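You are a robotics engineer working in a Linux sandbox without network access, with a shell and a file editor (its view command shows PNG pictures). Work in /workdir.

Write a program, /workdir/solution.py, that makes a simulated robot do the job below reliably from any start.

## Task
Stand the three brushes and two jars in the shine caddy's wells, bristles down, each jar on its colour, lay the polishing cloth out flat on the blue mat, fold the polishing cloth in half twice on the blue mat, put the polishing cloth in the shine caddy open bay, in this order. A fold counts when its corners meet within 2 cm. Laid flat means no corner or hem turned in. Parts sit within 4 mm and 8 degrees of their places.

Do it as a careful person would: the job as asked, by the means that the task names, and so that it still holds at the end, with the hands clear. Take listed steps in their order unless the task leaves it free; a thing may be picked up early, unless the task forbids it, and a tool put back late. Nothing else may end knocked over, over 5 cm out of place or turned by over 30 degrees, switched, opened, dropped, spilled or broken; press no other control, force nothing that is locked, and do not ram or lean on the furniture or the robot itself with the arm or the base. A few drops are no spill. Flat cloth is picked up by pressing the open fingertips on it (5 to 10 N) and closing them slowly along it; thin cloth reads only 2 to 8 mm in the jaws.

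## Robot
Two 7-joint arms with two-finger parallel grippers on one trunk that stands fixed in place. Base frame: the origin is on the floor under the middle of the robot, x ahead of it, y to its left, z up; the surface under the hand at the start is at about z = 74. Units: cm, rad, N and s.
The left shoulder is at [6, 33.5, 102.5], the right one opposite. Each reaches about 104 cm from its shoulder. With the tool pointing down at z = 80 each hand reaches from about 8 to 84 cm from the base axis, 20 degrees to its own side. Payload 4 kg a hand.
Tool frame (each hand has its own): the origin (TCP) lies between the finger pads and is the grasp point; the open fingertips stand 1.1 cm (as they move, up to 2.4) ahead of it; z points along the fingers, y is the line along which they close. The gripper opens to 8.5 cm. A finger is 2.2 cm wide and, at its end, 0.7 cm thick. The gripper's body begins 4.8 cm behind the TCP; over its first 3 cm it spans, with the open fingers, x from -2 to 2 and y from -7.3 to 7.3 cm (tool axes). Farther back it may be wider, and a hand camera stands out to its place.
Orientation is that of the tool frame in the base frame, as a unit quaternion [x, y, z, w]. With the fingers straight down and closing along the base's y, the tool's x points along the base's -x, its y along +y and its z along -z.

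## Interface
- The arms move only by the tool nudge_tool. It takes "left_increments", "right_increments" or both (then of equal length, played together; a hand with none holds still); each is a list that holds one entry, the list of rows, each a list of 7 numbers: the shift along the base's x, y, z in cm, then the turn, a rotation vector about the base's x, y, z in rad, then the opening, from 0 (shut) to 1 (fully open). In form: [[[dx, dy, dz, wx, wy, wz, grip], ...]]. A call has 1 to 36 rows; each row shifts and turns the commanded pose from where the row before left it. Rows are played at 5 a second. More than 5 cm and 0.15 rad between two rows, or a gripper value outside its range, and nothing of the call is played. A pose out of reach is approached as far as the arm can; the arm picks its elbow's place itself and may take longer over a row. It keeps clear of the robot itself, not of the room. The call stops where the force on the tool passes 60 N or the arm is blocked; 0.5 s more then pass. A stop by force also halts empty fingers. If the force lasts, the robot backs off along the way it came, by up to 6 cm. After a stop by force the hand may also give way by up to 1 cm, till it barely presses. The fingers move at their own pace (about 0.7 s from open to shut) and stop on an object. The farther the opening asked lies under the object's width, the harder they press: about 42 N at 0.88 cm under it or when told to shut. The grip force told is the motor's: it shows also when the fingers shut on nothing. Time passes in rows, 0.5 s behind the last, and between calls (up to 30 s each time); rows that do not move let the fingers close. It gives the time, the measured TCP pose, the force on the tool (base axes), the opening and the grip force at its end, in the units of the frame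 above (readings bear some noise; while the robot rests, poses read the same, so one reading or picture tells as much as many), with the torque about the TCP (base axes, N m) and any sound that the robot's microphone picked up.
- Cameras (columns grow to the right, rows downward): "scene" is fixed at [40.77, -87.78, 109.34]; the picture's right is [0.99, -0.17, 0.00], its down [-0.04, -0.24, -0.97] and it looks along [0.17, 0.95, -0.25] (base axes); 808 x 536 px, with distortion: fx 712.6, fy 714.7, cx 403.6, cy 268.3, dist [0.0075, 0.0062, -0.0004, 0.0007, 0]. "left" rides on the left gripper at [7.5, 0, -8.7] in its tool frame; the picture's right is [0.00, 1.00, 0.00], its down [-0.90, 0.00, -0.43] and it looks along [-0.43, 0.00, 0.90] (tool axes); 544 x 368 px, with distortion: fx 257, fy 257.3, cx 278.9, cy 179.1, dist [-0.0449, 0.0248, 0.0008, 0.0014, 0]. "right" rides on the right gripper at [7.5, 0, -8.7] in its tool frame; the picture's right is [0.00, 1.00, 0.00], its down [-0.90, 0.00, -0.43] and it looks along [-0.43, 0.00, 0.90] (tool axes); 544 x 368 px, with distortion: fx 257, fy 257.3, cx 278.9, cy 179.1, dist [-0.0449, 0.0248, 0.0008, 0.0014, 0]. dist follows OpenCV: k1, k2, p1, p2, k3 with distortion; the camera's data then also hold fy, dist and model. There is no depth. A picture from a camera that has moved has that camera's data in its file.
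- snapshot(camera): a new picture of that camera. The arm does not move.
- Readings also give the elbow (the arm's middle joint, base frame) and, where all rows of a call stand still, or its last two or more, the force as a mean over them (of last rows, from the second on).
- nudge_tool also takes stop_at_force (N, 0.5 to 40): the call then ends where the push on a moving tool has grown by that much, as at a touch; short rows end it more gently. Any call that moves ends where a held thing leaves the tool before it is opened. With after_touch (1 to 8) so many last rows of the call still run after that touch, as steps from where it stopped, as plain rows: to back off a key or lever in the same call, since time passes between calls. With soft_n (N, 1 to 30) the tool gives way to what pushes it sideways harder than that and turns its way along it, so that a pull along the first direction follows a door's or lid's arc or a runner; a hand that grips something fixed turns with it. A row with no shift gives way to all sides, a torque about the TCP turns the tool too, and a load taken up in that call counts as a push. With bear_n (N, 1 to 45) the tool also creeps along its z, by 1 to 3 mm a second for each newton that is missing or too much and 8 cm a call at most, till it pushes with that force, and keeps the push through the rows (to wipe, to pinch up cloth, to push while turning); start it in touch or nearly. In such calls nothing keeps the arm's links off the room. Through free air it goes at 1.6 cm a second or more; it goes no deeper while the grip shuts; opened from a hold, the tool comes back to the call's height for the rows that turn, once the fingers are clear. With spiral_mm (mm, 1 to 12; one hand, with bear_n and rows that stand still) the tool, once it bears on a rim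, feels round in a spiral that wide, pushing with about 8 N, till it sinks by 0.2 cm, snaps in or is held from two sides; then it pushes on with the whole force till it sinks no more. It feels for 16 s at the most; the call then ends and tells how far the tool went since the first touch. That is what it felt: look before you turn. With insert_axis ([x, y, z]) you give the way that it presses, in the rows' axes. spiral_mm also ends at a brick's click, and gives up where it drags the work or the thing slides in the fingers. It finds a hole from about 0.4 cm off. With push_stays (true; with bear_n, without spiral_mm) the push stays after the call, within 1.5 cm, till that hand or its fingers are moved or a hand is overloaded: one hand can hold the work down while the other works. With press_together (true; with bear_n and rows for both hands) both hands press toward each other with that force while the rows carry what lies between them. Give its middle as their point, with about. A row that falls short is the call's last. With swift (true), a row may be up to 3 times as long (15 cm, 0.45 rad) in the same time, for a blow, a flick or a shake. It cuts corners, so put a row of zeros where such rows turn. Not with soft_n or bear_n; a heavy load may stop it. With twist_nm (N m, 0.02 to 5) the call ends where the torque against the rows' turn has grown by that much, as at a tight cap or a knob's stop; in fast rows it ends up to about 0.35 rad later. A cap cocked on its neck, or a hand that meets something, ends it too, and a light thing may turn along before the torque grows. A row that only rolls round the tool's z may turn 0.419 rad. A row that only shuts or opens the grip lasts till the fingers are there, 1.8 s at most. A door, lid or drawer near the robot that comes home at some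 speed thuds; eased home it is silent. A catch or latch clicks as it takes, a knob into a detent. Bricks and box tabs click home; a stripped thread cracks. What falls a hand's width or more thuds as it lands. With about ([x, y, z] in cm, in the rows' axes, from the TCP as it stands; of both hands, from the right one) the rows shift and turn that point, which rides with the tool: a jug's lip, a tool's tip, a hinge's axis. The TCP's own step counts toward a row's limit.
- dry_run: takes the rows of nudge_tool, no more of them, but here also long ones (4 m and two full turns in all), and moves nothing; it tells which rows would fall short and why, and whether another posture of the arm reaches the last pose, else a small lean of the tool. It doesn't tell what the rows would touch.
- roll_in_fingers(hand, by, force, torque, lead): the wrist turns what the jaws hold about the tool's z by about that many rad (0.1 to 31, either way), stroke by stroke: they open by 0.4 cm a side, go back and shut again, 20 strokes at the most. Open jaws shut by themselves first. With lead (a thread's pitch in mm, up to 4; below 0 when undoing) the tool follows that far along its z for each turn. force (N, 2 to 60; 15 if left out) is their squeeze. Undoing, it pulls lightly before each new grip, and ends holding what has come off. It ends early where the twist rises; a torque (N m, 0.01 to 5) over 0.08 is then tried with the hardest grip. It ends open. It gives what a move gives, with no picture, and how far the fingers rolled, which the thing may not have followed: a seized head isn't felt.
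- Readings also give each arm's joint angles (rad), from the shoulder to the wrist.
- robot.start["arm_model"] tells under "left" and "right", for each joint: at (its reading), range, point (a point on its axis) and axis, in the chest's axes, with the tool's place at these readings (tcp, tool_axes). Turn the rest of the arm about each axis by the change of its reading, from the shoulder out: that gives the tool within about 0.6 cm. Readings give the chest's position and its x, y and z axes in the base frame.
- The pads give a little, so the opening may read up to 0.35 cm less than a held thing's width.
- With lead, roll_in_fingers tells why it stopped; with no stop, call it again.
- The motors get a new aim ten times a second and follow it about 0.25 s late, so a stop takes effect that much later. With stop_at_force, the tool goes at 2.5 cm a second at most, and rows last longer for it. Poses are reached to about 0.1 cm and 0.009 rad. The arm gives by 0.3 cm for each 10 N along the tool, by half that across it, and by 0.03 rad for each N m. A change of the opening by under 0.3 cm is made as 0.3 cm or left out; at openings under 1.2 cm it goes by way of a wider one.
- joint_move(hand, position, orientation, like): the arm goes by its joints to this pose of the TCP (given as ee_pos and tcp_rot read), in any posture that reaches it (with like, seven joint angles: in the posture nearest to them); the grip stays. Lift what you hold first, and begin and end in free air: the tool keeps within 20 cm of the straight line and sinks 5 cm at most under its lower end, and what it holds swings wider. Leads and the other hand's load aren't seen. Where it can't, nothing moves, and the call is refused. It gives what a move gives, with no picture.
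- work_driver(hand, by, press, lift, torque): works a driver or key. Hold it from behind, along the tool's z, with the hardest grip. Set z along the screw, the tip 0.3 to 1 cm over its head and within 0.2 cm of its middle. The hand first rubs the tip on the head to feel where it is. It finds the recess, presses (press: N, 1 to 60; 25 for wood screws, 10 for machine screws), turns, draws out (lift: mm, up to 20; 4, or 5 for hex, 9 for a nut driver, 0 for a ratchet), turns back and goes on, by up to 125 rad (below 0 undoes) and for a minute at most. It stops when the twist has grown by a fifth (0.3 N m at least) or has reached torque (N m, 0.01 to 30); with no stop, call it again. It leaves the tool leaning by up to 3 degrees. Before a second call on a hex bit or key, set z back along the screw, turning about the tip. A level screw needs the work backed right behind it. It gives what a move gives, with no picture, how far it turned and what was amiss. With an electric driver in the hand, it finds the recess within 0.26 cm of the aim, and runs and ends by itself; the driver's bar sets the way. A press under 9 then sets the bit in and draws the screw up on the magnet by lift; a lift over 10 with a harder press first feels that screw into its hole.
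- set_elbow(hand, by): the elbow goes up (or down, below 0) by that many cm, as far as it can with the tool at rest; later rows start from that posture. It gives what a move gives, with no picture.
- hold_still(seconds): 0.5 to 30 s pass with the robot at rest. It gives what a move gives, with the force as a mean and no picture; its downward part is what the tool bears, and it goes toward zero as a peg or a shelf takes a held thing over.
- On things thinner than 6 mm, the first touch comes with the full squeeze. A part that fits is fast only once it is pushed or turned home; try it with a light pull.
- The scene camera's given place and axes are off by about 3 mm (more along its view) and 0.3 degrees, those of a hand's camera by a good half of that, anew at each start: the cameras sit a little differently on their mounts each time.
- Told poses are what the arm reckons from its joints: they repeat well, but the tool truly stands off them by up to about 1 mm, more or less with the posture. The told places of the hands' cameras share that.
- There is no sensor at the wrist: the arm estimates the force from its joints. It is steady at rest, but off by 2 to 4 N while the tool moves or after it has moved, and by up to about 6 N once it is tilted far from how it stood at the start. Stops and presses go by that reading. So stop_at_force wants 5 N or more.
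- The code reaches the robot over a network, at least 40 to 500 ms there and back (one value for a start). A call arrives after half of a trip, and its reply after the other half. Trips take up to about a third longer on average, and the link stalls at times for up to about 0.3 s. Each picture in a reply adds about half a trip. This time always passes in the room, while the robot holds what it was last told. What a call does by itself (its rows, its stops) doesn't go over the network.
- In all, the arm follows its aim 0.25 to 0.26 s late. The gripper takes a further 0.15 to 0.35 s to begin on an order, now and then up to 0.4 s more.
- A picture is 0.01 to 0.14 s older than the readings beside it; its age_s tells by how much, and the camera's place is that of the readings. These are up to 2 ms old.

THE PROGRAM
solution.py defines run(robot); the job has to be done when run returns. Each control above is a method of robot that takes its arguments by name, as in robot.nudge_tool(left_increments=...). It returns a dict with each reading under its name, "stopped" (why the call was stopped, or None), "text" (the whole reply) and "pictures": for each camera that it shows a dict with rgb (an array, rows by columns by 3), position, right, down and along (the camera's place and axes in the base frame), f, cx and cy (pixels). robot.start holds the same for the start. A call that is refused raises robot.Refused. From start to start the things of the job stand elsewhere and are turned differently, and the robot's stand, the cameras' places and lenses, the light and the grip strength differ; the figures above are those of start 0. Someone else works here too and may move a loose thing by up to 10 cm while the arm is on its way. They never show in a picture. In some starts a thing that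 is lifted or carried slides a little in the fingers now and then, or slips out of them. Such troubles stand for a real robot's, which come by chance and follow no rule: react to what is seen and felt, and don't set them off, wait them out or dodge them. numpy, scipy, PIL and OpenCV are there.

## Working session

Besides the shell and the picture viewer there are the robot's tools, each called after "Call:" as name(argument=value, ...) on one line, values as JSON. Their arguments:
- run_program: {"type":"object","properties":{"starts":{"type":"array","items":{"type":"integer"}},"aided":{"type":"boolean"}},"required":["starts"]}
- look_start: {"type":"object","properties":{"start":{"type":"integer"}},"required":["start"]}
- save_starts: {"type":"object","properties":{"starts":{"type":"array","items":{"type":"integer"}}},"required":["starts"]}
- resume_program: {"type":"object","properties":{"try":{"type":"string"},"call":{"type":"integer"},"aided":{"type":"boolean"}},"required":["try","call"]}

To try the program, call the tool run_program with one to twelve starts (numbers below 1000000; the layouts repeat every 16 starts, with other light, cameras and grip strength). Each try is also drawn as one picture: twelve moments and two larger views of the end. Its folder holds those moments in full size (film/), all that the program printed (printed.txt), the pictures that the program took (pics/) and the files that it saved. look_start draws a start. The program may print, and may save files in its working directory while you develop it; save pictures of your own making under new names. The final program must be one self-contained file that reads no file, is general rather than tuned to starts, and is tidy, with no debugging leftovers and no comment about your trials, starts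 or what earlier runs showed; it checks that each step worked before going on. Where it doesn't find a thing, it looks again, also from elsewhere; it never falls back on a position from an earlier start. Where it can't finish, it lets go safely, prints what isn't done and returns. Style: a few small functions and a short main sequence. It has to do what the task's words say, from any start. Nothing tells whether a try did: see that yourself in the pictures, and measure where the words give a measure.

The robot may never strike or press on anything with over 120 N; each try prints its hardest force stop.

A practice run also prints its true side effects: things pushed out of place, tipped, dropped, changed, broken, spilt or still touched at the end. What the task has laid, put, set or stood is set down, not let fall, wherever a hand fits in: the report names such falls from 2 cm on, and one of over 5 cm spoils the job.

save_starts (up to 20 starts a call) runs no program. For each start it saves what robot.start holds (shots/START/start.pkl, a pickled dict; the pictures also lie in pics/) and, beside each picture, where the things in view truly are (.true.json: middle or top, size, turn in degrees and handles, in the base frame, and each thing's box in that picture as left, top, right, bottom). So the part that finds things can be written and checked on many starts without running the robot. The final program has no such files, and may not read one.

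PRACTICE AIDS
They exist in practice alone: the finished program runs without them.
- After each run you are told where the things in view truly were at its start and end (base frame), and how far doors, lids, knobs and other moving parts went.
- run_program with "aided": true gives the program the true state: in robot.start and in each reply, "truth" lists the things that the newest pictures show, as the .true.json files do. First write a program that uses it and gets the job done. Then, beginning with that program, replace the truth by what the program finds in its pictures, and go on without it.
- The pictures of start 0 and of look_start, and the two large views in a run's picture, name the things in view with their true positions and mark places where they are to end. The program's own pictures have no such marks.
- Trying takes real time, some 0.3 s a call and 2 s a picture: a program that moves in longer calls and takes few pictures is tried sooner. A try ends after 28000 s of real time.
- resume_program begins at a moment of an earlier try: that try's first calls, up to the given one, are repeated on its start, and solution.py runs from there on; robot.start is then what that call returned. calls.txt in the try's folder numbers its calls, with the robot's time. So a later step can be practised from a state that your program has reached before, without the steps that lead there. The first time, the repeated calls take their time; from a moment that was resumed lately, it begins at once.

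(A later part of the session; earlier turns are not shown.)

```bash
cd /workdir; cat src/fold.py; cat dev/dbg.py
```

```text
# ---------------------------------------------------------------- folding the cloth and putting it away

OVERHANG = 1.9


def show_box(cloth, what):
    frame = cloth.frame()
    print("## box", what, frame.mean(0).round(1), sides_of(frame).round(1), cloth.distance(frame).round(1), np.round(sorted(cv2.minAreaRect(cloth.outline.astype(np.float32))[1]), 1), round(area(cloth.outline)))


def slide(arms, spot, yaw, shift, by=0):
    """Presses the left hand's open fingertips on the cloth and takes it along by a shift and a turn."""
    lean = least_lean("left", [at(spot, MAT + 8), at(spot + shift, MAT + 8)], yaw, 0 if by else 5)
    turn = aim(yaw, lean)
    reach(arms, {"left": (tcp_over(spot, turn, 8) + 5 * UP, turn, 8)})
    touch(arms, "left", spot, turn, 8, 2.5)
    start = arms.place["left"] - 0.25 * UP
    reach(arms, {"left": (start,)}, *[{"left": (start + share * at(shift, -0.05), aim(yaw + share * by, lean))}
                                      for share in np.linspace(0, 1, 2 + int(abs(by) / 4))[1:]], step=0.6, rest=1)
    reach(arms, {"left": (arms.place["left"] + 6 * UP,)})


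def turn_quarter(arms, mat, cloth, by):
    """Turns the folded cloth where it lies, clear of the table's edge; the cloth as it then lies."""
    frame = cloth.frame()
    middle, radius = frame.mean(0), np.linalg.norm(frame[0] - frame[2]) / 2
    goal = np.array([max(middle[0], mat.edge + radius + 1), np.clip(middle[1], *(mat.middle[1] + np.array([-1, 1]) * max(16 - radius, 0)))])
    slide(arms, middle, -45 - by / 2, goal - middle, by - bearing(frame[0] + frame[3] - frame[1] - frame[2]))
    return see(arms, mat, "turned")


def slide_to_edge(arms, mat, cloth):
    """Slides the cloth till its near end juts over the table's edge; its frame."""
    for _ in range(4):
        frame = cloth.frame()
        near, far = frame[1:3].mean(0), frame[[0, 3]].mean(0)
        shift = mat.edge - OVERHANG - near[0]
        print("## overhang", (mat.edge - frame[1:3, 0]).round(2))
        if abs(shift) < 0.35:
            return frame
        slide(arms, near + [3.8, 0] if shift < 0 else far - [3.5, 0], 0, np.array([shift + 0.2 * np.sign(shift), 0]))
        cloth = Cloth(survey(arms, "left", np.array([mat.edge + 12, near[1]])), mat, MAT + 0.3)
        meet(arms, "slid")
    raise Failed("the cloth could not be slid to the table's edge")


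def holding_end(width, middle, height, tilt, yaw=0, gap=None, apart=0):
    """Both hands at the corners of the cloth's end, their pads in one plane that is tilted away from the robot."""
    along = at(np.sin(np.radians(tilt)) * heading(yaw), -np.cos(np.radians(tilt)))
    poses = {}
    for hand, inset, back, lean in (("left", 1.9, 0.4, 48), ("right", 1.4, 0, np.clip(40 - 1.4 * width, 5, 22))):
        tips = at(middle + SIDE[hand] * (width / 2 - inset + apart) * heading(yaw + 90), MAT + height) - back * along
        poses[hand] = (*tips_at(tips, aim(yaw - 90 * SIDE[hand], lean, tilt * SIDE[hand])), gap)
    return poses


def take_end(arms, mat, cloth, thickness):
    """Takes all layers of the cloth's near end by their faces and lifts it; the width and the y of that end."""
    left, right = slide_to_edge(arms, mat, cloth)[1:3]
    width, y, yaw = np.linalg.norm(left - right), (left[1] + right[1]) / 2, np.clip(bearing(left - right) - 90, -3, 3)
    depth = (left[0] + right[0]) / 2 + 2.0 - mat.edge

    def pose(ahead, height, tilt=76, gap=None, apart=0):
        return holding_end(width, np.array([mat.edge + ahead, y]), height, tilt, yaw, gap, apart)

    arms.raise_elbows()
    reach(arms, pose(5, 18, 35, 7.5, 2), pose(0, 6, 55), pose(-2.2, 2.5, 68), step=3)
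    reach(arms, pose(-2.2, -0.3), pose(0.3, -0.3), pose(0.3, 1.3), pose(-0.1, 3.0), step=1.2)
    reach(arms, pose(-0.2, 2.5, gap=5), pose(-0.5, 2.0, gap=2.4), rest=2, step=1)
    reach(arms, pose(depth + 0.2, 2.2), rest=1, step=0.5)
    arms.look("right"); arms.look("left")
    arms.move(pose(depth, 1.4, gap=0), rest=2)
    print("## w", arms.width("left"), arms.width("right"))
    meet(arms, "gripped")
    if not all(holds_cloth(arms, hand, thickness) for hand in HANDS):
        arms.move(pose(depth, 1.8, gap=2.4), rest=2)
        reach(arms, pose(-4, 2.5), pose(0, 18, 35, apart=5), step=2)
        raise Failed("the fingers did not get all layers")
    reach(arms, pose(2.3, 6, 55), step=2)
    return width, y


def leave_end(arms, width, middle, height, tilt, yaw=0):
    """Opens the fingers a little and draws them back off the cloth's end."""
    arms.move({hand: (None, None, 1.6) for hand in HANDS}, rest=1)
    back = middle - 3.5 * np.sin(np.radians(tilt + 10)) * heading(yaw)
    reach(arms, holding_end(width, back, height + 2.2, tilt, yaw), step=1)
    reach(arms, holding_end(width, back, 16, 20, yaw, apart=4))


def lying_end(cloth, limit, width):
    """The middle of the end that lies nearer to the robot than the limit, and the way into the cloth from there."""
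    rim = cloth.outline[cloth.outline[:, 0] < limit]
    if len(rim) < 100 or abs(np.ptp(rim[:, 1]) - width) > 3:
        raise Failed("the cloth's lower end is not in sight")
    left, right = (rim[np.argmax(rim @ [-1, side])] for side in (1, -1))
    return (left + right) / 2, np.clip(bearing(left - right) - 90, -10, 10)


def fold(arms, mat, cloth, length, thickness):
    """Draws the cloth's free end over the table's edge on to the mat and lays the held end back on it."""
    width, y = take_end(arms, mat, cloth, thickness)
    start = mat.near + 0.8

    def pose(x, height, tilt):
        poses = (holding_end(width, np.array([x, y]), height * length, tilt + more) for more in range(40))
        return next(pose for pose in poses if all(reaches(hand, *pose[hand][:2]) for hand in HANDS))

    reach(arms, pose(mat.edge + 4, 0.6, 30), pose(mat.edge - 2.7, 1.03, 10), step=2, rest=3)
    meet(arms, "hang")
    reach(arms, pose(mat.edge - 2.7, 0.82, 10), pose(mat.edge + 0.16 * length, 0.73, 5), pose(mat.edge + 0.4 * length, 0.64, 5),
          pose(start + 0.72 * length, 0.47, 8), pose(start + 0.48 * length, 0.39, 8), step=1.5, rest=1)
    meet(arms, "half")
    end, yaw = lying_end(Cloth(arms.look("left"), mat, MAT + 0.25), start + 0.2 * length, width)
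    print("## end", end.round(2), round(yaw, 1))
    reach(arms, *[holding_end(width, end + ahead * heading(yaw), height, tilt, yaw)
                  for ahead, height, tilt in ((0.3 * length, 0.29 * length, 25), (5, 5, 36), (1.4, 2.0, 42))], step=1.2, rest=1)
    meet(arms, "down")
    leave_end(arms, width, end + 1.4 * heading(yaw), 2.0, 42, yaw)
    return see(arms, mat, "folded")


def put_away(arms, mat, cloth, caddy):
    """Lets the folded cloth hang by its corners and lays it into the bay, drawing it towards the robot."""
    width, y = take_end(arms, mat, cloth, 0.3)
    floor, end = caddy[2] + CADDY_FLOOR - MAT, BAY_MIDDLE - CLOTH_LONG / 4 + 1.6

    def pose(ahead, height, tilt):
        return holding_end(width, spot_on(caddy, end + ahead, 0), floor + height, tilt, caddy[3])

    reach(arms, holding_end(width, np.array([mat.edge + 8, y]), 15, 25), holding_end(width, np.array([mat.edge + 13, y]), 21, 15), step=2)
    reach(arms, pose(14, 20, 15), ease=True, step=3, rest=3)
    meet(arms, "hang3")
    reach(arms, pose(14, 14, 15), pose(11, 12, 20), pose(4.5, 5.8, 26), pose(0, 2.2, 28), step=1.2, rest=1)
    meet(arms, "down3")
    leave_end(arms, width, spot_on(caddy, end, 0), floor + 2.2, 28, caddy[3])

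# ---- debugging
import time, pickle
_log = open('log.txt', 'w')
def print(*a):
    _log.write(' '.join(map(str, a)) + '\n'); _log.flush()
np.set_printoptions(precision=2, suppress=True, legacy='1.25')
class Spy:
    def __init__(s, robot):
        s.r = robot; s.n = 0; s.Refused = robot.Refused; s.start = robot.start; s.truth = robot.start.get('truth', []); s.t0 = time.time()
        if 'left_ee_pos' not in s.start: s.start = robot.hold_still(seconds=0.5)
    def __getattr__(s, name):
        def call(**kw):
            L = getattr(s.r, name)(**kw); s.n += 1
            s.truth = L.get('truth', [])
            if name == 'snapshot':
                print(f"[{s.n}] snap {kw['camera']}")
            elif 'time_s' in L:
                hs = [h for h in ('left', 'right') if h + '_increments' in kw]
                print(f"[{s.n}] t={L['time_s']}/{time.time()-s.t0:.0f}{' STOP' if L['stopped'] else ''}", *[f"{h[0]} p={L[h+'_ee_pos']} a={angles(Rotation.from_quat(L[h+'_tcp_rot'])).round().astype(int).tolist()} f={L[h+'_ft_force']} gap={L[h+'_finger_gap']} e={np.round(L[h+'_elbow']).astype(int).tolist()} q={np.round(L[h+'_joint angles'],1).tolist()}" for h in hs])
                extra = [l[:120] for l in L['text'].split('\n') if not l.startswith(('time_s', 'left_', 'right_', 'chest', 'left joints', 'right joints')) and 'as much as was asked' not in l and 'stops so far' not in l]
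                if extra: print('   !!', extra)
            return L
        return call
def truth(arms, name):
    return [t for t in arms.robot.truth if t['name'] == name]
def mark(arms, text, snap=True):
    if snap and 'truth' in arms.robot.r.start: arms.look('scene')
    t = truth(arms, 'polishing cloth')
    if not t: return print('##', text)
    c = np.array(t[0]['own_corners'])
    tips = {h: arms.tcp(h) + 1.6 * arms.turn[h].apply(UP) for h in HANDS if arms.gap[h] == 0}
    near = {h[0]: (int(np.argmin(np.linalg.norm(c - p, axis=1))), round(float(np.min(np.linalg.norm(c - p, axis=1))), 1)) for h, p in tips.items()}
    print('##', text, near, c.tolist(), 'open', t[0]['lies_open'], 'top', t[0]['top_z'], 'edges', np.linalg.norm(c - np.roll(c, -1, 0), axis=1).round(1))
def resume(robot):
    arms = Arms(Spy(robot))
    for h in HANDS: arms.gap[h] = 0 if arms.width(h) < 1 else min(OPEN, arms.width(h))
    return arms
def meet(arms, text, snap=True):
    if 'truth' not in arms.robot.r.start: return
    if snap: arms.look('scene')
    t = truth(arms, 'polishing cloth')
    if not t: return print('## meet', text, 'unseen')
    c = np.array(t[0]['own_corners'])
    print('## meet', text, *[f'{i}{j}={np.linalg.norm(c[i] - c[j]):.1f}' for i in range(4) for j in range(i) if np.linalg.norm(c[i] - c[j]) < 8], c.tolist(), 'open', t[0]['lies_open'])
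def true_pose(arms, pose, caddy=0):
    names = ('shine caddy',) if caddy else ('black cream jar', 'brown cream jar', 'dauber brush', 'shine brush')
    ts = [t for t in arms.robot.truth if t['name'] in names]
    if not ts: return ''
    t = min(ts, key=lambda t: np.linalg.norm(pose[:2] - t['centre'][:2]))
    return f"err {pose[:3] - [*t['centre'][:2], t['foot_top_z'][0]]} yaw {wrap(pose[3] - t['yaw'], 90):.1f} tilt {t['tilt']}"
def see(arms, mat, name):
    cloth = look_at_cloth(arms, mat); mark(arms, 'look'); print('## STEP', name); meet(arms, name, False); show_box(cloth, name)
    return cloth
```

```bash
cd /workdir; cat src/vision.py src/shapes.py src/parts.py
```

```text
# ---------------------------------------------------------------- pictures

def project(picture, points):
    """Pixel coordinates of points given in the base frame."""
    ray = np.asarray(points, float) - picture["position"]
    depth = np.maximum(ray @ picture["along"], 1e-3)
    x = np.clip(ray @ picture["right"] / depth, -2, 2)
    y = np.clip(ray @ picture["down"] / depth, -2, 2)
    k1, k2, p1, p2, k3 = picture["dist"]
    r2 = x * x + y * y
    gain = 1 + r2 * (k1 + r2 * (k2 + r2 * k3))
    u = x * gain + 2 * p1 * x * y + p2 * (r2 + 2 * x * x)
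    v = y * gain + 2 * p2 * x * y + p1 * (r2 + 2 * y * y)
    return np.stack([picture["f"] * u + picture["cx"], picture["fy"] * v + picture["cy"]], -1)


def rays(picture, pixels):
    """Unit directions in the base frame of the lines of sight through the pixels."""
    lens = np.array([[picture["f"], 0, picture["cx"]], [0, picture["fy"], picture["cy"]], [0, 0, 1]])
    flat = cv2.undistortPoints(np.asarray(pixels, float).reshape(-1, 1, 2), lens, np.asarray(picture["dist"], float))
    sight = flat[:, 0] @ np.array([picture["right"], picture["down"]]) + picture["along"]
    return sight / np.linalg.norm(sight, axis=1, keepdims=True)


def sample(picture, points):
    """Colours that the picture shows at a 2-D array of points; black outside it."""
    pixels = project(picture, points).astype(np.float32)
    return cv2.remap(picture["rgb"], pixels[..., 0], pixels[..., 1], cv2.INTER_LINEAR)


class Plan:
    """A picture redrawn as a map of the level plane at height z."""

    def __init__(self, picture, z, low, high, cell=0.1):
        self.low, self.cell = np.array(low, float), cell
        x, y = np.meshgrid(np.arange(low[0], high[0], cell), np.arange(low[1], high[1], cell))
        self.xy = np.dstack([x, y])
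        self.rgb = sample(picture, np.dstack([x, y, np.full_like(x, z)]))

    def lookup(self, layer, spots):
        """The values of a layer of this map at spots given in cm."""
        cells = np.clip(np.round((spots - self.low) / self.cell).astype(int), 0, np.array(layer.shape[1::-1]) - 1)
        return layer[cells[..., 1], cells[..., 0]]

    def outlines(self, mask, least_area):
        """Outlines of the mask's patches in cm, the largest first."""
        mask = cv2.morphologyEx(mask.astype(np.uint8), cv2.MORPH_OPEN, np.ones((3, 3), np.uint8))
        found = cv2.findContours(mask, cv2.RETR_EXTERNAL, cv2.CHAIN_APPROX_NONE)[0]
        found = [c[:, 0] * self.cell + self.low for c in found]
        return sorted((c for c in found if area(c) > least_area), key=area, reverse=True)


def area(outline):
    return cv2.contourArea(outline.astype(np.float32))


def disc(radius):
    return cv2.getStructuringElement(cv2.MORPH_ELLIPSE, (2 * radius + 1, 2 * radius + 1))


def channels(rgb):
    return cv2.split(cv2.GaussianBlur(rgb, (0, 0), 1.0).astype(np.float32) + 4)


def green(rgb):
    r, g, b = channels(rgb)
    return (g > 1.17 * r) & (g > 1.04 * b) & (g > 25)


def blue(rgb):
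    r, g, b = channels(rgb)
    return (b > 1.45 * r) & (b > 1.2 * g) & (b > 40)



# ---------------------------------------------------------------- finding rigid things by their edges
# A pose is (x, y, z of the foot, yaw). An edge point is (u, v, normal u, normal v, lowest and highest height);
# its normal points to the side where the thing's tint is weaker.

def circle(u, v, radius, low, high, sign=1):
    return [[*([u, v] + radius * heading(a)), *(sign * heading(a)), low, high] for a in range(0, 360, 12)]


def oblong(u, v, long, wide, low, high, sign=1):
    across, along = (np.linspace(0.6 - size / 2, size / 2 - 0.6, 6 + int(1.5 * size)) for size in (wide, long))
    return ([[u + s * long / 2, v + t, s * sign, 0, low, high] for s in (1, -1) for t in across]
            + [[u + t, v + s * wide / 2, 0, s * sign, low, high] for s in (1, -1) for t in along])


def leaning(profile, tilt):
    """Edges, seen from above, of a round thing given as (height, radius) that leans along u; and its middle's height."""
    heights = np.linspace(profile[0][0], profile[-1][0], 60)
    rings = [[[*(np.interp(h, *np.transpose(profile)) * heading(a)), h - heights.mean()] for a in range(0, 360, 6)] for h in heights]
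    points = Rotation.from_euler("y", tilt, degrees=True).apply(np.vstack(rings))
    middle, cells = -points[:, 2].min(), np.round(points[:, :2] / 0.05).astype(np.int32) + 120
    mask = np.zeros((240, 240), np.uint8)
    for ring in cells.reshape(60, -1, 2):
        cv2.fillConvexPoly(mask, ring, 1)
    mask = cv2.morphologyEx(mask, cv2.MORPH_CLOSE, disc(3))
    rim = (cv2.findContours(mask, cv2.RETR_EXTERNAL, cv2.CHAIN_APPROX_NONE)[0][0][:, 0] - 120) * 0.05
    edges = []
    for spot, step in zip(rim[::6], (np.roll(rim, -4, 0) - np.roll(rim, 4, 0))[::6]):
        away = np.linalg.norm(points[:, :2] - spot, axis=1)
        near = points[away < away.min() + 0.04, 2] + middle
        edges.append([*spot, *unit([-step[1], step[0]]), near.min(), near.max()])
    return edges, middle


def axes_of(pose):
    return np.array([heading(pose[3]), heading(pose[3] + 90)])


def spot_on(pose, u, v):
    return pose[:2] + np.array([u, v]) @ axes_of(pose)


class Shape:
    """The edges of a thing, and the mix of colour channels in which they show."""

    def __init__(self, tint, edges, contrast, cell, yaws=(0,)):
        self.tint, self.edges = np.array(tint, np.float32), np.array(edges)
        self.contrast, self.cell, self.yaws = contrast, cell, yaws

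    def shade(self, rgb):
        return np.log(rgb.astype(np.float32) + 12) @ self.tint

    def slopes(self, plan):
        """How the tint falls off across a map, with weak edges damped and strong ones levelled."""
        down, across = np.gradient(-cv2.GaussianBlur(self.shade(plan.rgb), (0, 0), 1.0))
        return np.array([across, down]) / (np.hypot(across, down) + self.contrast / 6)

    def search(self, picture, foot, low, high, count=1):
        """The likeliest poses of the thing, standing on the level foot between the corners low and high."""
        heights = np.round(self.edges[:, 4:].sum(1) / self.cell / 10) * self.cell * 5
        plans = {height: Plan(picture, foot + height, low, high, self.cell) for height in set(heights)}
        slopes = {height: self.slopes(plan) for height, plan in plans.items()}
        half = int(np.linalg.norm(self.edges[:, :2], axis=1).max() / self.cell) + 1
        scores = []
        for yaw in self.yaws:
            scores.append(0)
            for height, slope in slopes.items():
                edges, axes = self.edges[heights == height], axes_of([0, 0, 0, yaw])
                column, row = np.round(edges[:, :2] @ axes / self.cell).astype(int).T + half
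                for layer, weights in zip(slope, (edges[:, 2:4] @ axes).T):
                    kernel = np.zeros((2 * half + 1, 2 * half + 1), np.float32)
                    np.add.at(kernel, (row, column), weights)
                    scores[-1] += cv2.filter2D(layer, -1, kernel, borderType=cv2.BORDER_CONSTANT)
        best, turn, xy = np.max(scores, 0), np.argmax(scores, 0), plans[heights[0]].xy
        poses = []
        for _ in range(count):
            cell = np.unravel_index(np.argmax(best), best.shape)
            poses.append(np.array([*xy[cell], foot, self.yaws[turn[cell]]]))
            best[np.linalg.norm(xy - xy[cell], axis=2) < 2] = -np.inf
        return poses

    def fit(self, picture, pose, reach=0.5, level=False):
        """The pose that best explains the edges near a guess, and the share of the edge points that agree."""
        pose = np.array(pose, float)
        for span in (reach, 0.6 * reach, 0.2, 0.15, 0.15):
            arm, normal = self.edges[:, :2] @ axes_of(pose), self.edges[:, 2:4] @ axes_of(pose)
            outward = np.sum((pose[:2] + arm - picture["position"][:2]) * normal, axis=1)
            z = pose[2] + np.where(outward < 0, self.edges[:, 4], self.edges[:, 5])
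            steps = np.arange(-span - 0.1, span + 0.101, 0.02)
            xy = (pose[:2] + arm)[:, None] + steps[:, None] * normal[:, None]
            shade = cv2.GaussianBlur(self.shade(sample(picture, np.dstack([xy, 0 * xy[..., 0] + z[:, None]]))), (9, 1), 2)
            drop = shade[:, :-10] - shade[:, 10:]
            offset, weight = steps[5 + np.argmax(drop, 1)], np.clip(drop.max(1) / self.contrast, 0, 1)
            rates = np.column_stack([normal, outward / (picture["position"][2] - z) * (not level), np.radians(
                arm[:, 0] * normal[:, 1] - arm[:, 1] * normal[:, 0]) * (len(self.yaws) > 1)])
            change = least_squares(lambda d: np.r_[weight * (rates @ d - offset), 0.1 * d], np.zeros(4),
                                   loss="cauchy", f_scale=span / 4).x
            pose += change
        return pose, np.mean((weight > 0.5) & (np.abs(rates @ change - offset) < 0.09))

    def find(self, picture, feet, middle, count=1, half=(27, 20)):
        """Fitted poses with their agreement, the best first and no two at one place."""
        low, high = np.subtract(middle[:2], half), np.add(middle[:2], half)
        fits = [self.fit(picture, pose, 3 * self.cell) for foot in feet for pose in self.search(picture, foot, low, high, count)]
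        found = []
        for pose, agreement in sorted(fits, key=lambda fit: -fit[1]):
            if all(np.linalg.norm(pose[:2] - other[:2]) > 2.5 for other, _ in found):
                found.append((pose, agreement))
        return found


JAR_WELLS, DAUBER_WELLS, BRUSH_SLOT = [(7.4, 5.6), (14.6, 5.6)], [(14.6, -0.2), (7.4, -0.2)], (11.0, -6.0)
BAY_MIDDLE, BAY_LONG, BAY_WIDE = -6.65, 21.3, 16.8
CADDY_HEIGHT, CADDY_FLOOR = 2.8, 0.8

CADDY = Shape([1, 0, -0.6], oblong(0, 0, 36, 18.2, 2.8, 2.8) + oblong(*BRUSH_SLOT, 10.2, 3.8, 2.8, 2.8, -1)
              + sum((circle(*well, 2.5, 2.8, 2.8, -1) for well in JAR_WELLS), [])
              + sum((circle(*well, 1.6, 2.8, 2.8, -1) for well in DAUBER_WELLS), []), 0.1, 0.3, range(-90, 91, 2))
JAR = Shape([0, 1, 0], circle(0, 0, 1.93, 4.2, 4.2) + circle(0, 0, 1.68, 4.2, 4.2, -1), 0.08, 0.08)
DAUBER = Shape([0, 1, 0], circle(0, 0, 1.5, 1.5, 2.6) + circle(0, 0, 0.87, 7.0, 7.0), 0.1, 0.1)
BRUSH = Shape([1, -2, 1], oblong(0, 0, 10, 3.6, 2.2, 3.5), 0.15, 0.2, range(-90, 90, 4))


def tipped_shapes(tint, profile, tilts, contrast):
    """(shape, tilt, height of the middle) of a round thing at each of the tilts."""
    outlines = [leaning(profile, tilt) for tilt in tilts]
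    return [(Shape(tint, edges, contrast, 0.2, range(-180, 180, 12) if tilt % 180 else (0,)), tilt, middle)
            for tilt, (edges, middle) in zip(tilts, outlines)]


TIPPED_JARS = tipped_shapes([0, 0, -1], [(0, 2.4), (4.2, 2.4)], (40, 90, 180), 0.3)
TIPPED_DAUBERS = tipped_shapes([0, 1, 0], [(1.45, 1.5), (2.7, 1.5), (3.3, 0.75), (6.4, 0.78), (7.1, 0.87), (7.6, 0.7), (7.8, 0.3)],
                               (25, 50, 75, 98), 0.1)


# ---------------------------------------------------------------- standing the parts in the caddy

Part = namedtuple("Part", "name shape tipped height discs radius width grip sure")
JAR_PART = Part("jar", JAR, TIPPED_JARS, 4.2, [0], 2.4, 4.8, 4.6, 0.7)
BRUSH_PART = Part("shine brush", BRUSH, [], 4.0, [-3.4, 0, 3.4], 2.0, 3.6, 4.6, 0.55)
DAUBER_PART = Part("dauber brush", DAUBER, TIPPED_DAUBERS, 7.8, [0], 1.5, 1.75, 7.2, 0.58)
GRIP_LEAN = 35
HOVER = TABLE + 12.5


def look_down(arms, spot, z, yaw=0, lean=25, gap=OPEN):
    """A picture by the right hand from straight above the spot."""
    turn = aim(yaw, lean)
    arms.move({"right": (at(arms.place["right"], max(arms.place["right"][2], HOVER)),)},
              {"right": (at(spot[:2] - turn.apply(CAMERA)[:2], z), turn, gap)}, rest=1)
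    return arms.look("right")


def view_caddy(arms, near=None):
    """The caddy's pose and a picture from above it."""
    for spot in [near] * (near is not None) + list(np.array([(69.0, -22), (66, -36), (66, -6)])):
        picture = look_down(arms, spot, TABLE + 24)
        caddy, agreement = CADDY.find(picture, [TABLE], spot, half=(30, 30))[0]
        if np.linalg.norm(caddy[:2] - spot[:2]) > 4 and agreement > 0.3:
            picture = look_down(arms, caddy, TABLE + 24)
            caddy, agreement = CADDY.fit(picture, caddy, 0.8)
        print("## caddy", caddy, round(agreement, 2))
        if agreement > 0.35:
            return caddy, picture
    raise Failed("the caddy was not found")


def views_around(arms, caddy, picture):
    """The picture in hand, then pictures from other places around the caddy."""
    yield picture
    for shift in ((6, 10), (6, -10), (-12, 8), (-12, -8)):
        yield look_down(arms, caddy[:2] + shift, TABLE + 24)


def redness(picture, spot, z):
    colours = sample(picture, [[at(spot[:2] + 1.3 * heading(a), z) for a in range(0, 360, 10)]])[0] + 4.0
    return np.percentile(colours[:, 0] / colours[:, 2], 70)


def place_of(caddy, well):
    """The pose of a part that stands in the well."""
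    return np.array([*spot_on(caddy, *well), caddy[2] + CADDY_FLOOR, caddy[3]])


def apart(pose, others, distance):
    return all(np.linalg.norm(pose[:2] - other[:2]) > distance for other in others)


def upright_parts(picture, caddy, part, seated):
    """Poses of the parts of one kind that stand upright outside the wells given as seated."""
    found = part.shape.find(picture, caddy[2] + np.array([0.5, CADDY_HEIGHT]), caddy, 4)
    print("##  ", part.name, [(pose.round(1).tolist(), round(agreement, 2)) for pose, agreement in found[:3]])
    return [pose for pose, agreement in found
            if agreement > part.sure and apart(pose, [place_of(caddy, well) for well in seated], 2.0)]


def is_seated(picture, caddy, part, well):
    pose, agreement = part.shape.fit(picture, place_of(caddy, well), 0.3, level=True)
    print("## seated?", part.name, pose - place_of(caddy, well), round(agreement, 2))
    return agreement > 0.75 * part.sure and np.linalg.norm(pose[:2] - spot_on(caddy, *well)) < 0.35


def grip_part(arms, part, place, turn, gap):
    """Comes down on the place with open fingers and shuts them."""
    arms.move({"right": (at(place, max(HOVER, place[2] + 3)), turn, gap)})
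    if not arms.move({"right": (place,)}, step=0.6, stop_at_force=6) and arms.tcp("right")[2] > place[2] + 0.8:
        raise Failed(f"the fingers met something on their way to the {part.name}")
    arms.move({"right": (None, None, 0)}, rest=1)
    print("## width", arms.width("right"))
    if arms.width("right") < part.width - 0.7:
        raise Failed(f"the {part.name} was missed")


def take_part(arms, part, pose, yaw):
    """Looks at an upright part from close by and grips it."""
    gap = part.width + 1.8
    pose, agreement = part.shape.fit(look_down(arms, pose, HOVER, yaw, GRIP_LEAN, gap + 1), pose, 0.8)
    print("## close", pose, round(agreement, 2), true_pose(arms, pose))
    if agreement < 0.7 * part.sure:
        raise Failed(f"the {part.name} has been moved")
    grip_part(arms, part, pose[:3] + part.grip * UP, aim(pose[3] if part is BRUSH_PART else yaw, GRIP_LEAN), gap)


def bring(arms, part, *legs, **options):
    """A move after which the right hand must still hold the part."""
    arms.move(*({"right": leg} for leg in legs), **options)
    if arms.width("right") < 0.3 * part.width or "left the tool" in arms.reading["text"]:
        raise Failed(f"the {part.name} slipped out of the fingers")


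def carry_level(part, pose, caddy, well, others):
    """The lowest level for the part's foot at which it clears the caddy and the other parts on its way."""
    corner = spot_on(caddy, 1, well[1])
    way = np.vstack([np.linspace(pose[:2], corner, 20), np.linspace(corner, spot_on(caddy, *well), 10)])
    way = np.vstack([way + u * heading(caddy[3]) for u in part.discs])
    tops = [place[2] + other.height + 0.8 for other, place in others for u in other.discs
            if np.linalg.norm(way - spot_on(place, u, 0), axis=1).min() < part.radius + other.radius + 0.7]
    return max([caddy[2] + CADDY_HEIGHT + 1.4, pose[2] + 1.5] + tops)


def sight_well(arms, part, caddy, well, z):
    """Holds the part short of its well; the poses of the caddy and of the part as one picture shows them."""
    for _ in range(3):
        bring(arms, part, (at(spot_on(caddy, 1, well[1]), z), aim(caddy[3], GRIP_LEAN)), ease=True, rest=1, step=3)
        picture = arms.look("right")
        seen, agreement = CADDY.fit(picture, caddy, 0.6)
        if agreement > 0.3:
            break
        caddy = CADDY.find(picture, [TABLE], caddy, half=(30, 30))[0][0]
    else:
        raise Failed("the wells are not in sight")
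    held, part_seen = np.array([*arms.tcp("right") - part.grip * UP, caddy[3]]), 0
    if part is not DAUBER_PART:
        held, part_seen = part.shape.fit(picture, held, 0.6)
    print("## held", held, round(part_seen, 2), true_pose(arms, held), "caddy", round(agreement, 2), true_pose(arms, seen, 1))
    return seen, held


def seat_part(arms, part, caddy, well, level):
    """Carries the held part over its well, lines it up by sight and lowers it in; True if it went in."""
    z = level + part.grip
    bring(arms, part, (at(arms.place["right"], z),), ease=True, step=1.5)
    caddy, held = sight_well(arms, part, caddy, well, z)
    goal = place_of(caddy, well)[:3] + arms.place["right"] - held[:3]
    turn = aim(angles(arms.turn["right"])[0] + (caddy[3] - held[3]) * (part is BRUSH_PART), GRIP_LEAN)
    bring(arms, part, (at(goal, z), turn), (goal + 3.2 * UP,), ease=True, step=3)
    bring(arms, part, (goal - 0.5 * UP,), step=0.25, stop_at_force=6)
    print("## lowered", arms.tcp("right") - goal, arms.force("right"))
    if arms.tcp("right")[2] > goal[2] + 1.3:
        bring(arms, part, (), rest=1, bear_n=8, spiral_mm=4, insert_axis=[0, 0, -1])
        print("## spiral", arms.tcp("right") - goal, arms.force("right"))
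    return arms.tcp("right")[2] < goal[2] + 1.3


def set_in_bay(arms, part, caddy, others, turn):
    """Lowers the held part on to the freest spot of the bay."""
    def room(spot):
        return min([9] + [np.linalg.norm(spot_on(caddy, *spot) - spot_on(pose, u, 0)) for other, pose in others for u in other.discs])
    spot = spot_on(caddy, *max([(u, v) for u in (-10.5, -7, -3.5) for v in (0, -3.5, 3.5)], key=room))
    bring(arms, part, (at(arms.place["right"], HOVER + 1),), (at(spot, HOVER + 1), turn), ease=True, step=3)
    bring(arms, part, (at(spot, caddy[2] + CADDY_FLOOR + 0.5),), step=0.4, stop_at_force=5)


def release_part(arms):
    if arms.gap["right"] == 0:
        arms.move({"right": (None, None, min(arms.width("right") + 1.3, OPEN))}, rest=1)
    arms.move({"right": (at(arms.place["right"], max(arms.place["right"][2], HOVER)),)}, step=2)


def find_tipped(picture, caddy, part, middle, half, taken):
    """(agreement, pose, tilt, height of the middle) of what looks most like a part that has tipped over."""
    wells = [place_of(caddy, well) for well in JAR_WELLS]
    return max([(0, None, 0, 0)] + [(agreement, pose, tilt, height) for shape, tilt, height in part.tipped
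                for pose, agreement in shape.find(picture, [caddy[2] + CADDY_FLOOR], middle, 4, half)
                if apart(pose, taken, 3) and apart(pose, wells, 1.5)], key=lambda found: found[0])


def stand_up(arms, part, caddy, pose, others):
    """Grips a tipped part across its axis, turns it upright as far as the arm allows and sets it in the bay."""
    agreement, pose, tilt, height = find_tipped(look_down(arms, pose, HOVER + 3), caddy, part, pose, (9, 9), [p for _, p in others])
    print("## tipped", agreement, pose, tilt, height, truth(arms, part.name))
    if agreement < 0.5:
        raise Failed(f"the {part.name} is not to be made out")
    yaw = wrap(pose[3], 180)
    by = min(tilt, 98) * (1 if abs(wrap(pose[3])) <= 90 or part is JAR_PART and tilt >= 90 else -1)
    lean = np.clip(20 - by / 2, -22, 60)
    place = at(pose, max(pose[2] + height, caddy[2] + CADDY_FLOOR + 2.3))
    if not reaches("right", at(place, HOVER), aim(yaw, lean)):
        lean, by = GRIP_LEAN, 0
    grip_part(arms, part, place, aim(yaw, lean), part.width + 2.2)
    set_in_bay(arms, part, caddy, others, aim(0, lean + by))


def next_step(arms, caddy, picture, jobs, seated):
    """Seats the first part that stands ready, else stands one up that has tipped over."""
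    todo = [(part, well) for part, well in jobs if well not in seated]
    for picture in views_around(arms, caddy, picture):
        loose = [(part, pose) for part in {part.name: part for part, _ in todo}.values()
                 for pose in upright_parts(picture, caddy, part, seated)]
        others = loose + [(part, place_of(caddy, well)) for part, well in jobs if well in seated]
        for part, well in todo:
            poses = [pose for kind, pose in loose if kind is part and (part is not JAR_PART or
                     (redness(picture, pose, pose[2] + part.height) > 1.3) == (well == jobs[-2][1]))]
            if poses:
                pose = min(poses, key=lambda pose: pose[1])
                others = [other for other in others if other[1] is not pose]
                level = max(carry_level(part, pose, caddy, well, others), (caddy[2] + 7) * (len(loose) < len(todo)))
                take_part(arms, part, pose, caddy[3])
                if seat_part(arms, part, caddy, well, level):
                    return seated.append(well)
                return set_in_bay(arms, part, caddy, others, arms.turn["right"])
        for part, _ in todo:
            agreement, pose = find_tipped(picture, caddy, part, caddy, (27, 20), [pose for _, pose in others])[:2]
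            if agreement > 0.55:
                return stand_up(arms, part, caddy, pose, others)
    raise Failed(f"the {todo[0][0].name} was not found")


def stand_parts(arms):
    """Stands the brushes and jars in their wells, in an order that leaves room for the fingers."""
    caddy, _ = view_caddy(arms)
    caddy, picture = view_caddy(arms, caddy)
    black, brown = sorted(JAR_WELLS, key=lambda well: redness(picture, place_of(caddy, well), caddy[2] + CADDY_FLOOR))
    jobs = [(DAUBER_PART, DAUBER_WELLS[0]), (BRUSH_PART, BRUSH_SLOT), (DAUBER_PART, DAUBER_WELLS[1]),
            (JAR_PART, brown), (JAR_PART, black)]
    seated = []
    for _ in range(20):
        try:
            next_step(arms, caddy, picture, jobs, seated)
        except Failed as trouble:
            print("## trouble", trouble)
        release_part(arms)
        if len(seated) == len(jobs):
            picture = look_down(arms, spot_on(caddy, 9, 0), TABLE + 20)
            caddy = CADDY.fit(picture, caddy, 0.6)[0]
            seated = [well for part, well in jobs if is_seated(picture, caddy, part, well)]
            if len(seated) == len(jobs):
                return caddy
        caddy, picture = view_caddy(arms, caddy)
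    raise Failed("not all parts stand in their wells")
```

```bash
cd /workdir; diff dev/cloth_v7.py src/cloth.py | head -300; cat dev/u5.py; cat sl.sh r.sh; ls dev runs | head -200 | tr '\n' ' '
```

```text
6c6,8
< ROUNDS = 6
---
> ROUNDS = 12
> LIMIT = [1e9]
> DEEP = [True]
11c13
<     """The blue mat: the middle of its free part and the y of its left edge."""
---
>     """The blue mat: the middle of its free part, the y of its left edge, and the x of its and the table's near edges."""
13,14c15,16
<     def __init__(self, middle, left):
<         self.middle, self.left = np.array(middle, float), left
---
>     def __init__(self, middle, left, near, edge):
>         self.middle, self.left, self.near, self.edge = np.array(middle, float), left, near, edge
24c26
<         self.plan = Plan(picture, z, mat.middle - [24, 42], (mat.middle[0] + 26, mat.left + 2))
---
>         self.plan = Plan(picture, z, mat.middle - [29, 42], (mat.middle[0] + 26, mat.left + 2))
100a103,109
> def table_edge(picture, near, y):
>     """The x of the strongest step in colour in front of the mat."""
>     plan = Plan(picture, TABLE, (near - 9, y - 15), (near - 1, y + 15))
>     shade = np.log(cv2.GaussianBlur(plan.rgb, (0, 0), 1) + 10.0)
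>     return plan.xy[0, np.linalg.norm(np.median(shade[:, 4:] - shade[:, :-4], 0), axis=1).argmax() + 2, 0]
> 
> 
103c112,113
<         plan = Plan(survey(arms, "left", np.array(spot, float)), MAT, (42, -35), (100, 50), 0.2)
---
>         picture = survey(arms, "left", np.array(spot, float))
>         plan = Plan(picture, MAT, (42, -35), (100, 50), 0.2)
110c120,121
<                 return Mat([(side[:, 0].min() + side[:, 0].max()) / 2, (side[:, 1].max() + right) / 2], side[:, 1].max())
---
>                 near, (far, left) = side[:, 0].min(), side.max(0)
>                 return Mat([(near + far) / 2, (left + right) / 2], left, near, table_edge(picture, near, spot[1]))
129,130c140,143
<     for hand in HANDS:
<         arms.untwist(hand, *park(hand, mat)[:2])
---
>     if any(arms.twisted(hand) for hand in HANDS):
>         arms.move({hand: (at(arms.place[hand][:2] + [0, 12 * SIDE[hand]], 102),) for hand in HANDS})
>         for hand in filter(arms.twisted, HANDS):
>             arms.untwist(hand, *park(hand, mat)[:2])
186a200,216
> def sweep(arms, hand, outward, gap):
>     """Works the jaws to the opening with the inner fingertip at rest, so that the outer one slides along the cloth."""
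>     start, place, along = arms.gap[hand], arms.place[hand], arms.turn[hand].apply(UP)
>     gaps = np.linspace(max(start, 1.3), gap, int(abs(gap - start) / 0.5))
>     arms.move(*[{hand: (place + at((each - start) / 2 * outward, 0) + (tip_ahead(start) - tip_ahead(each)) * along, None, each)}
>                 for each in gaps], rest=1)
> 
> 
> def unpinch(arms, hand, outward):
>     """Sets the pinched ridge down and draws it flat as the fingers open."""
>     yaw, lean, _ = angles(arms.turn[hand])
>     reach(arms, {hand: tips_at(fingertips(arms, hand), aim(yaw, lean))})
>     arms.move({hand: (arms.place[hand] - 3.5 * UP,)}, step=0.4, stop_at_force=5)
>     sweep(arms, hand, outward, 4.2)
>     reach(arms, {hand: (arms.place[hand] + 4 * UP,)}, {hand: (arms.place[hand] + [-4, 10 * SIDE[hand], 14],)})
> 
> 
228a259
>     if DEEP[0]: grips = [((inset + 0.3 * k) * along + (2.0 + 0.3 * k) * across, 2.8 + 0.4 * k) for k in range(3)]
266,278d296
< def pat(arms, paths, floor=MAT):
<     """Each hand presses its shut fingertips straight down on its spots, one after the other."""
<     turns = {hand: aim(0, least_lean(hand, [at(spot, MAT + 8) for spot in spots], 0, 5) or 50) for hand, spots in paths.items()}
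< 
<     def over(index, height):
<         return {hand: (tcp_over(spots[index], turns[hand], 0) + (floor - MAT + height) * UP, turns[hand], 0.1)
<                 for hand, spots in paths.items()}
< 
<     reach(arms, over(0, 8))
<     count = len(next(iter(paths.values())))
<     reach(arms, *[over(index, height) for index in range(count) for height in (2.2, -0.1, -0.1, 2.2)], over(-1, 8), step=0.9)
< 
< 
299a318,323
>     if DEEP[0]:
>         reach(arms, in_line(mat.above(ahead, left, 22.5), span, 40), in_line(mat.above(ahead, left - 4, 21), span, 35),
>               in_line(mat.above(ahead, -6.5, 4), span, 25), in_line(mat.above(ahead, -8.8, 2.6), span, 20), step=1.5)
>         for hand in HANDS:
>             unpinch(arms, hand, heading(-90))
>         return
308a333,339
>     if DEEP[0]:
>         reach(arms, facing(mat.above(18.5, 0, 30), span, 51), facing(mat.above(14.5, 0, 28.5), span, 46),
>               facing(mat.above(0, 0, 14.5), span, 28), facing(mat.above(-11, 0, 4), span, 10),
>               facing(mat.above(-13.4, 0, 2.4), span, 0), step=1.5)
>         for hand in HANDS:
>             unpinch(arms, hand, heading(180))
>         return
347c378
<         span = stretch(arms, lambda span: abreast(mat.above(2, 0, 25), span, 40), 43)
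---
>         span = stretch(arms, lambda span: abreast(mat.above(2, 0, 25), span, 40), 37)
388c419
<     lay_towards(arms, mat, stretch(arms, lambda span: facing(mat.above(-5, 0, 36), span, 20), CLOTH_SHORT - 4.7))
---
>     lay_towards(arms, mat, stretch(arms, lambda span: facing(mat.above(-5, 0, 36), span, 20), CLOTH_SHORT - 4.7 - 0.5 * DEEP[0]))
397c428
<     lay_sideways(arms, mat, stretch(arms, lambda span: in_line(mat.above(0, 6, 28), span, 40), CLOTH_LONG - 4.2))
---
>     lay_sideways(arms, mat, stretch(arms, lambda span: in_line(mat.above(0, 6, 28), span, 40), CLOTH_LONG - 4.2 - 0.7 * DEEP[0]))
400,401c431,436
< def lies_flat(cloth, mat, slack=1.0):
<     """Whether the outline is that of the whole cloth, with straight sides and all corners, lengthwise on the mat."""
---
> def sides_of(frame):
>     return np.linalg.norm(frame - np.roll(frame, -1, 0), axis=1)
> 
> 
> def flaw(cloth):
>     """How far the outline is from that of the whole cloth lying lengthwise, in cm; under 1 it lies flat."""
403d437
<     sides = np.linalg.norm(frame - np.roll(frame, -1, 0), axis=1)
405,409c439,466
<     beyond = np.abs(frame - mat.middle) - [18.5, mat.left - mat.middle[1]]
<     if slack == 1: print("## flat?", frame.mean(0).round(1), sides.round(1), cloth.distance(frame).round(1), dents.max().round(1), beyond.max().round(1), round(area(cloth.outline)))
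<     return (np.all(sides > np.array([CLOTH_LONG, CLOTH_SHORT] * 2) - slack * np.array([1.4, 0.9] * 2)) and beyond.max() < 1.0
<             and cloth.distance(frame).max() < 1.2 * slack and dents.max() < 0.8 * slack
<             and area(cloth.outline) > (1 - 0.06 * slack) * CLOTH_LONG * CLOTH_SHORT)
---
>     short = [CLOTH_LONG - 0.3, CLOTH_SHORT - 0.2] * 2 - sides_of(frame)
>     print("## flaw", frame.mean(0).round(1), sides_of(frame).round(1), cloth.distance(frame).round(1), dents.max().round(1), round(area(cloth.outline)))
>     return max(short.max(), 1.25 * cloth.distance(frame).max(), 1.25 * dents.max(), 20 * (1 - area(cloth.outline) / (CLOTH_LONG * CLOTH_SHORT)))
> 
> 
> def smooth_corner(arms, hand, mat, corner, edges):
>     """Pins the cloth with one fingertip and strokes its corner outwards with the other."""
>     outward = unit(edges.sum(0))
>     yaw = wrap(bearing(outward) + 90, 180)
>     turn = aim(yaw, least_lean(hand, [at(corner, MAT + 7)], yaw) or 0, 2 * np.sign(heading(yaw + 90) @ outward))
>     reach(arms, {hand: (tcp_over(corner, turn, 6) + 5 * UP - 4 * turn.apply(UP), turn, 7)})
>     print("## hand corner")
>     cloth = Cloth(arms.look(hand), mat)
>     corner = np.linalg.solve(edges, [cloth.tip_along(edge, corner) @ edge for edge in edges])
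>     reach(arms, {hand: (tcp_over(corner - 5 * outward, turn, 1.3) + 4 * UP, turn, 1.3)})
>     touch(arms, hand, corner - 5 * outward, turn, 1.3, 1.6)
>     sweep(arms, hand, outward, 6.4)
>     print("## swept", arms.force(hand))
>     reach(arms, {hand: (arms.place[hand] + 9 * UP,)})
> 
> 
> def smooth_corners(arms, mat, cloth):
>     frame = cloth.frame()
>     arms.raise_elbows()
>     for hand, indices in (("left", (0, 1)), ("right", (3, 2))):
>         reach(arms, {OTHER[hand]: park(OTHER[hand], mat)})
>         for index in indices:
>             smooth_corner(arms, hand, mat, frame[index], np.array([unit(frame[index] - frame[other]) for other in (index - 1, index - 3)]))
412c469,470
< def press_corners(arms, cloth):
---
> def straighten(arms, mat, cloth):
>     """Draws a skewed cloth's shorter diagonal out and slides it to the middle of the mat; False if there is no need."""
414,416c472,497
<     paths = [[corner + depth * unit(np.sign(frame.mean(0) - corner)) for depth in (3.6, 2.2, 0.8)] for corner in frame]
<     pat(arms, {"left": paths[0], "right": paths[3]})
<     pat(arms, {"left": paths[1], "right": paths[2]})
---
>     skew = np.linalg.norm(frame[0] - frame[2]) - np.linalg.norm(frame[1] - frame[3])
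>     axes = axes_of([0, 0, 0, bearing(frame[0] + frame[3] - frame[1] - frame[2])])
>     print("## skew", round(skew, 1), (frame.mean(0) - mat.middle).round(1), round(bearing(axes[0])))
>     if abs(skew) < 0.6 and np.all(np.abs(frame - mat.middle) < [18, mat.left - mat.middle[1] - 0.5]) and abs(axes[0, 1]) < 0.06:
>         return False
>     ends = dict(zip(HANDS, frame[[1, 3]] if skew > 0 else frame[[0, 2]]))
>     way = unit(ends["left"] - ends["right"])
>     spots = {hand: ends[hand] - 4.5 * SIDE[hand] * way for hand in HANDS}
>     goals = {hand: mat.middle + axes @ (spots[hand] + SIDE[hand] * way * abs(skew) / 2 - frame.mean(0)) for hand in HANDS}
>     turns = {hand: aim(0, least_lean(hand, [at(ends[hand], MAT + 7), at(goals[hand], MAT + 7)], 0, 5) or 50) for hand in HANDS}
>     reach(arms, {hand: (tcp_over(spots[hand], turns[hand], 0.1) + 6 * UP, turns[hand], 0.1) for hand in HANDS})
>     for hand in HANDS:
>         touch(arms, hand, spots[hand], turns[hand], 0.1)
>     reach(arms, {hand: (arms.place[hand] + at(goals[hand] - spots[hand], -0.1),) for hand in HANDS}, step=0.4, rest=1)
>     reach(arms, {hand: (arms.place[hand] + 8 * UP,) for hand in HANDS})
>     return True
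> 
> 
> def neaten(arms, mat, cloth):
>     """Smooths and straightens a cloth that lies open; the cloth as it then lies."""
>     smooth_corners(arms, mat, cloth)
>     for _ in range(3):
>         cloth = see(arms, mat, "ironed")
>         if flaw(cloth) > 1.8 or not straighten(arms, mat, cloth):
>             return cloth
>     return see(arms, mat, "ironed")
435c516,517
<     for _ in range(ROUNDS):
---
>     for attempt in range(ROUNDS):
>         if arms.reading["time_s"] > LIMIT[0]: break
437,446c519,523
<             cloth = look_at_cloth(arms, mat)
<             mark(arms, "look")
<             if lies_flat(cloth, mat, 2.2):
<                 print("## STEP pat"); lies_flat(cloth, mat)
<                 press_corners(arms, cloth)
<                 cloth = look_at_cloth(arms, mat)
<                 mark(arms, "look")
<             if lies_flat(cloth, mat):
<                 print("## STEP flat")
<                 return cloth
---
>             cloth = see(arms, mat, "round")
>             if flaw(cloth) < 2.8:
>                 cloth = neaten(arms, mat, cloth)
>                 if flaw(cloth) < 1:
>                     return cloth
448c525
<             stale = [] if not hem or share > before + 0.05 else [hem] + stale * (share < 0.88)
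---
>             stale = ["right"] if share > 0.92 else [] if not hem or share > before + 0.05 else [hem] + stale * (share < 0.88)
450c527
<             print(f"## STEP {hem}")
---
>             print(f"## DO {hem}")
459c536
<     cloth = look_at_cloth(arms, mat); mark(arms, "look"); lies_flat(cloth, mat)
---
>     see(arms, mat, "last")
def close_up(arms, mat, cloth):
    corner = cloth.frame()[0]
    turn = aim(-20, 30)
    reach(arms, {'left': (at(corner - [4, -1], MAT + 6), turn, OPEN)}, rest=1)
    print('## hand stack'); arms.look('left')
def run(robot):
    arms = Arms(Spy(robot))
    key = int(abs(robot.start['left_ee_pos'][0]) * 100 + 0.5)
    DEEP[0] = key % 2 == 0
    TILTS[:] = np.roll([10, 22, 35], key // 2 % 3).tolist()
    LIMIT[0] = 520
    print('## deep', DEEP[0], TILTS)
    arms.turn_cameras_up()
    arms.move({'right': ([50, -38, 102], aim(30, 30))})
    try:
        mat = find_mat(arms)
        print('## mat', mat.middle, mat.left)
        centre_cameras(arms, mat)
        try:
            cloth = spread(arms, mat)
        except Failed:
            cloth = look_at_cloth(arms, mat)
            if flaw(cloth) > 1.8: raise
        fold_lengthwise(arms, mat, cloth)
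        cloth = see(arms, mat, 'f1')
        fold_crosswise(arms, mat, cloth)
        cloth = see(arms, mat, 'f2')
        close_up(arms, mat, cloth)
        take_packet(arms, mat, cloth)
        lay_packet(arms, mat.above(-13.5, 0, 0), 0, INTO_BAY)
        leave_packet(arms)
        cloth = see(arms, mat, 'moved')
        close_up(arms, mat, cloth)
    except Failed as trouble:
        print('## FAILED', trouble)
#!/bin/bash
# short log of a batch
for r in /workdir/runs/$1*; do echo "== $(basename $r) $(grep -o 't=[0-9./]*' $r/log.txt | tail -1)"; grep -e '^##' -e '!!' $r/log.txt | grep -v "as far as the arm can: row 1'" | grep -E -- "${2:-.}" | sed -E "s/\[\[.*\]\]//; s/top [0-9.]+ //; s/^## //; s/edges.*//; s/\{\}//; s/'//g; s/ +/ /g; s/, approached as far as the arm can: row [0-9]+ \(row [0-9]+//; s/(!!.{60}).*/\1/; s/: \(/:/g; s/\)//g; s/open /o/; s/False //" | uniq | tr '\n' ';' | cut -c1-${3:-900}; echo; done
#!/bin/bash
cd /workdir; R=$(ls -d runs/* | tail -1); echo $R; grep -v '^\[.*snap' $R/log.txt | grep -e '^##' -e '!!' ${2:+-e "$2"} | grep -v "as far as the arm can: row 1'" | sed -E 's/^## meet (\[[^]]*\]).*/   meet \1/; s/ top [0-9.]+//; s/, approached as far as the arm can//' | tr -d "'" | cut -c1-200 | tail -${1:-30}
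dev: an1.py an2.py base.py cad.py cloth_v1.py cloth_v2.py cloth_v3.py cloth_v4.py cloth_v5.py cloth_v6.py cloth_v7.py cloth_v8.py cloth_v9.py cn.py data.py dbg.py e1.py e10.py e11.py e12.py e13.py e14.py e15.py e16.py e17.py e18.py e19.py e2.py e20.py e21.py e22.py e23.py e24.py e25.py e26.py e27.py e28.py e29.py e3.py e30.py e31.py e32.py e33.py e34.py e35.py e36.py e37.py e4.py e5.py e6.py e7.py e8.py e9.py feat.py fold_v1.py fold_v2.py fold_v3.py fold_v4.py fold_v5.py fold_v6.py lib.py lk.py lk2.py load.py m.py p0.py p1.py p2.py p3.py plans.py pm.py sel.py t1.py t2.py t_corner.py t_edge.py t_flat.py t_hem.py t_v.py tipped.json u1.py u2.py u3.py u4.py u5.py  runs: 002_start2 003_start2 004_start2 005_start14 005_start3 006_start14 007_start14 008_start12 008_start14 008_start2 008_start3 008_start4 008_start5 009_start12 009_start14 009_start2 009_start3 009_start4 009_start5 010_start1 010_start12 010_start14 010_start3 010_start4 010_start5 011_start4 012_start4 013_start4 014_start4 015_start4 016_start4 017_start4 018_start4 019_start4 020_start4 021_start4 022_start4 023_start4 024_start4 025_start4 026_start4 027_start4 028_start4 029_start4 030_start4 031_start0 031_start1 031_start15 031_start3 031_start4 031_start5 031_start6 031_start9 032_start9 033_start0 033_start1 033_start10 033_start2 033_start3 033_start5 033_start7 033_start8 034_start1 034_start9 035_start11 035_start12 035_start13 035_start4 036_start4 037_start4 038_start4 039_start4 040_start4 041_start4 042_start4 043_start4 044_start4 045_start4 046_start0 046_start2 046_start3 046_start5 046_start6 046_start9 047_start0 047_start2 047_start3 047_start5 047_start7 047_start9 048_start0 048_start2 048_start3 048_start5 048_start6 048_start8 048_start9 049_start8 050_start5 051_start8 052_start5 053_start8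 054_start0 054_start11 054_start2 054_start3 054_start4 054_start5 054_start6 054_start7 054_start8 054_start9 
```

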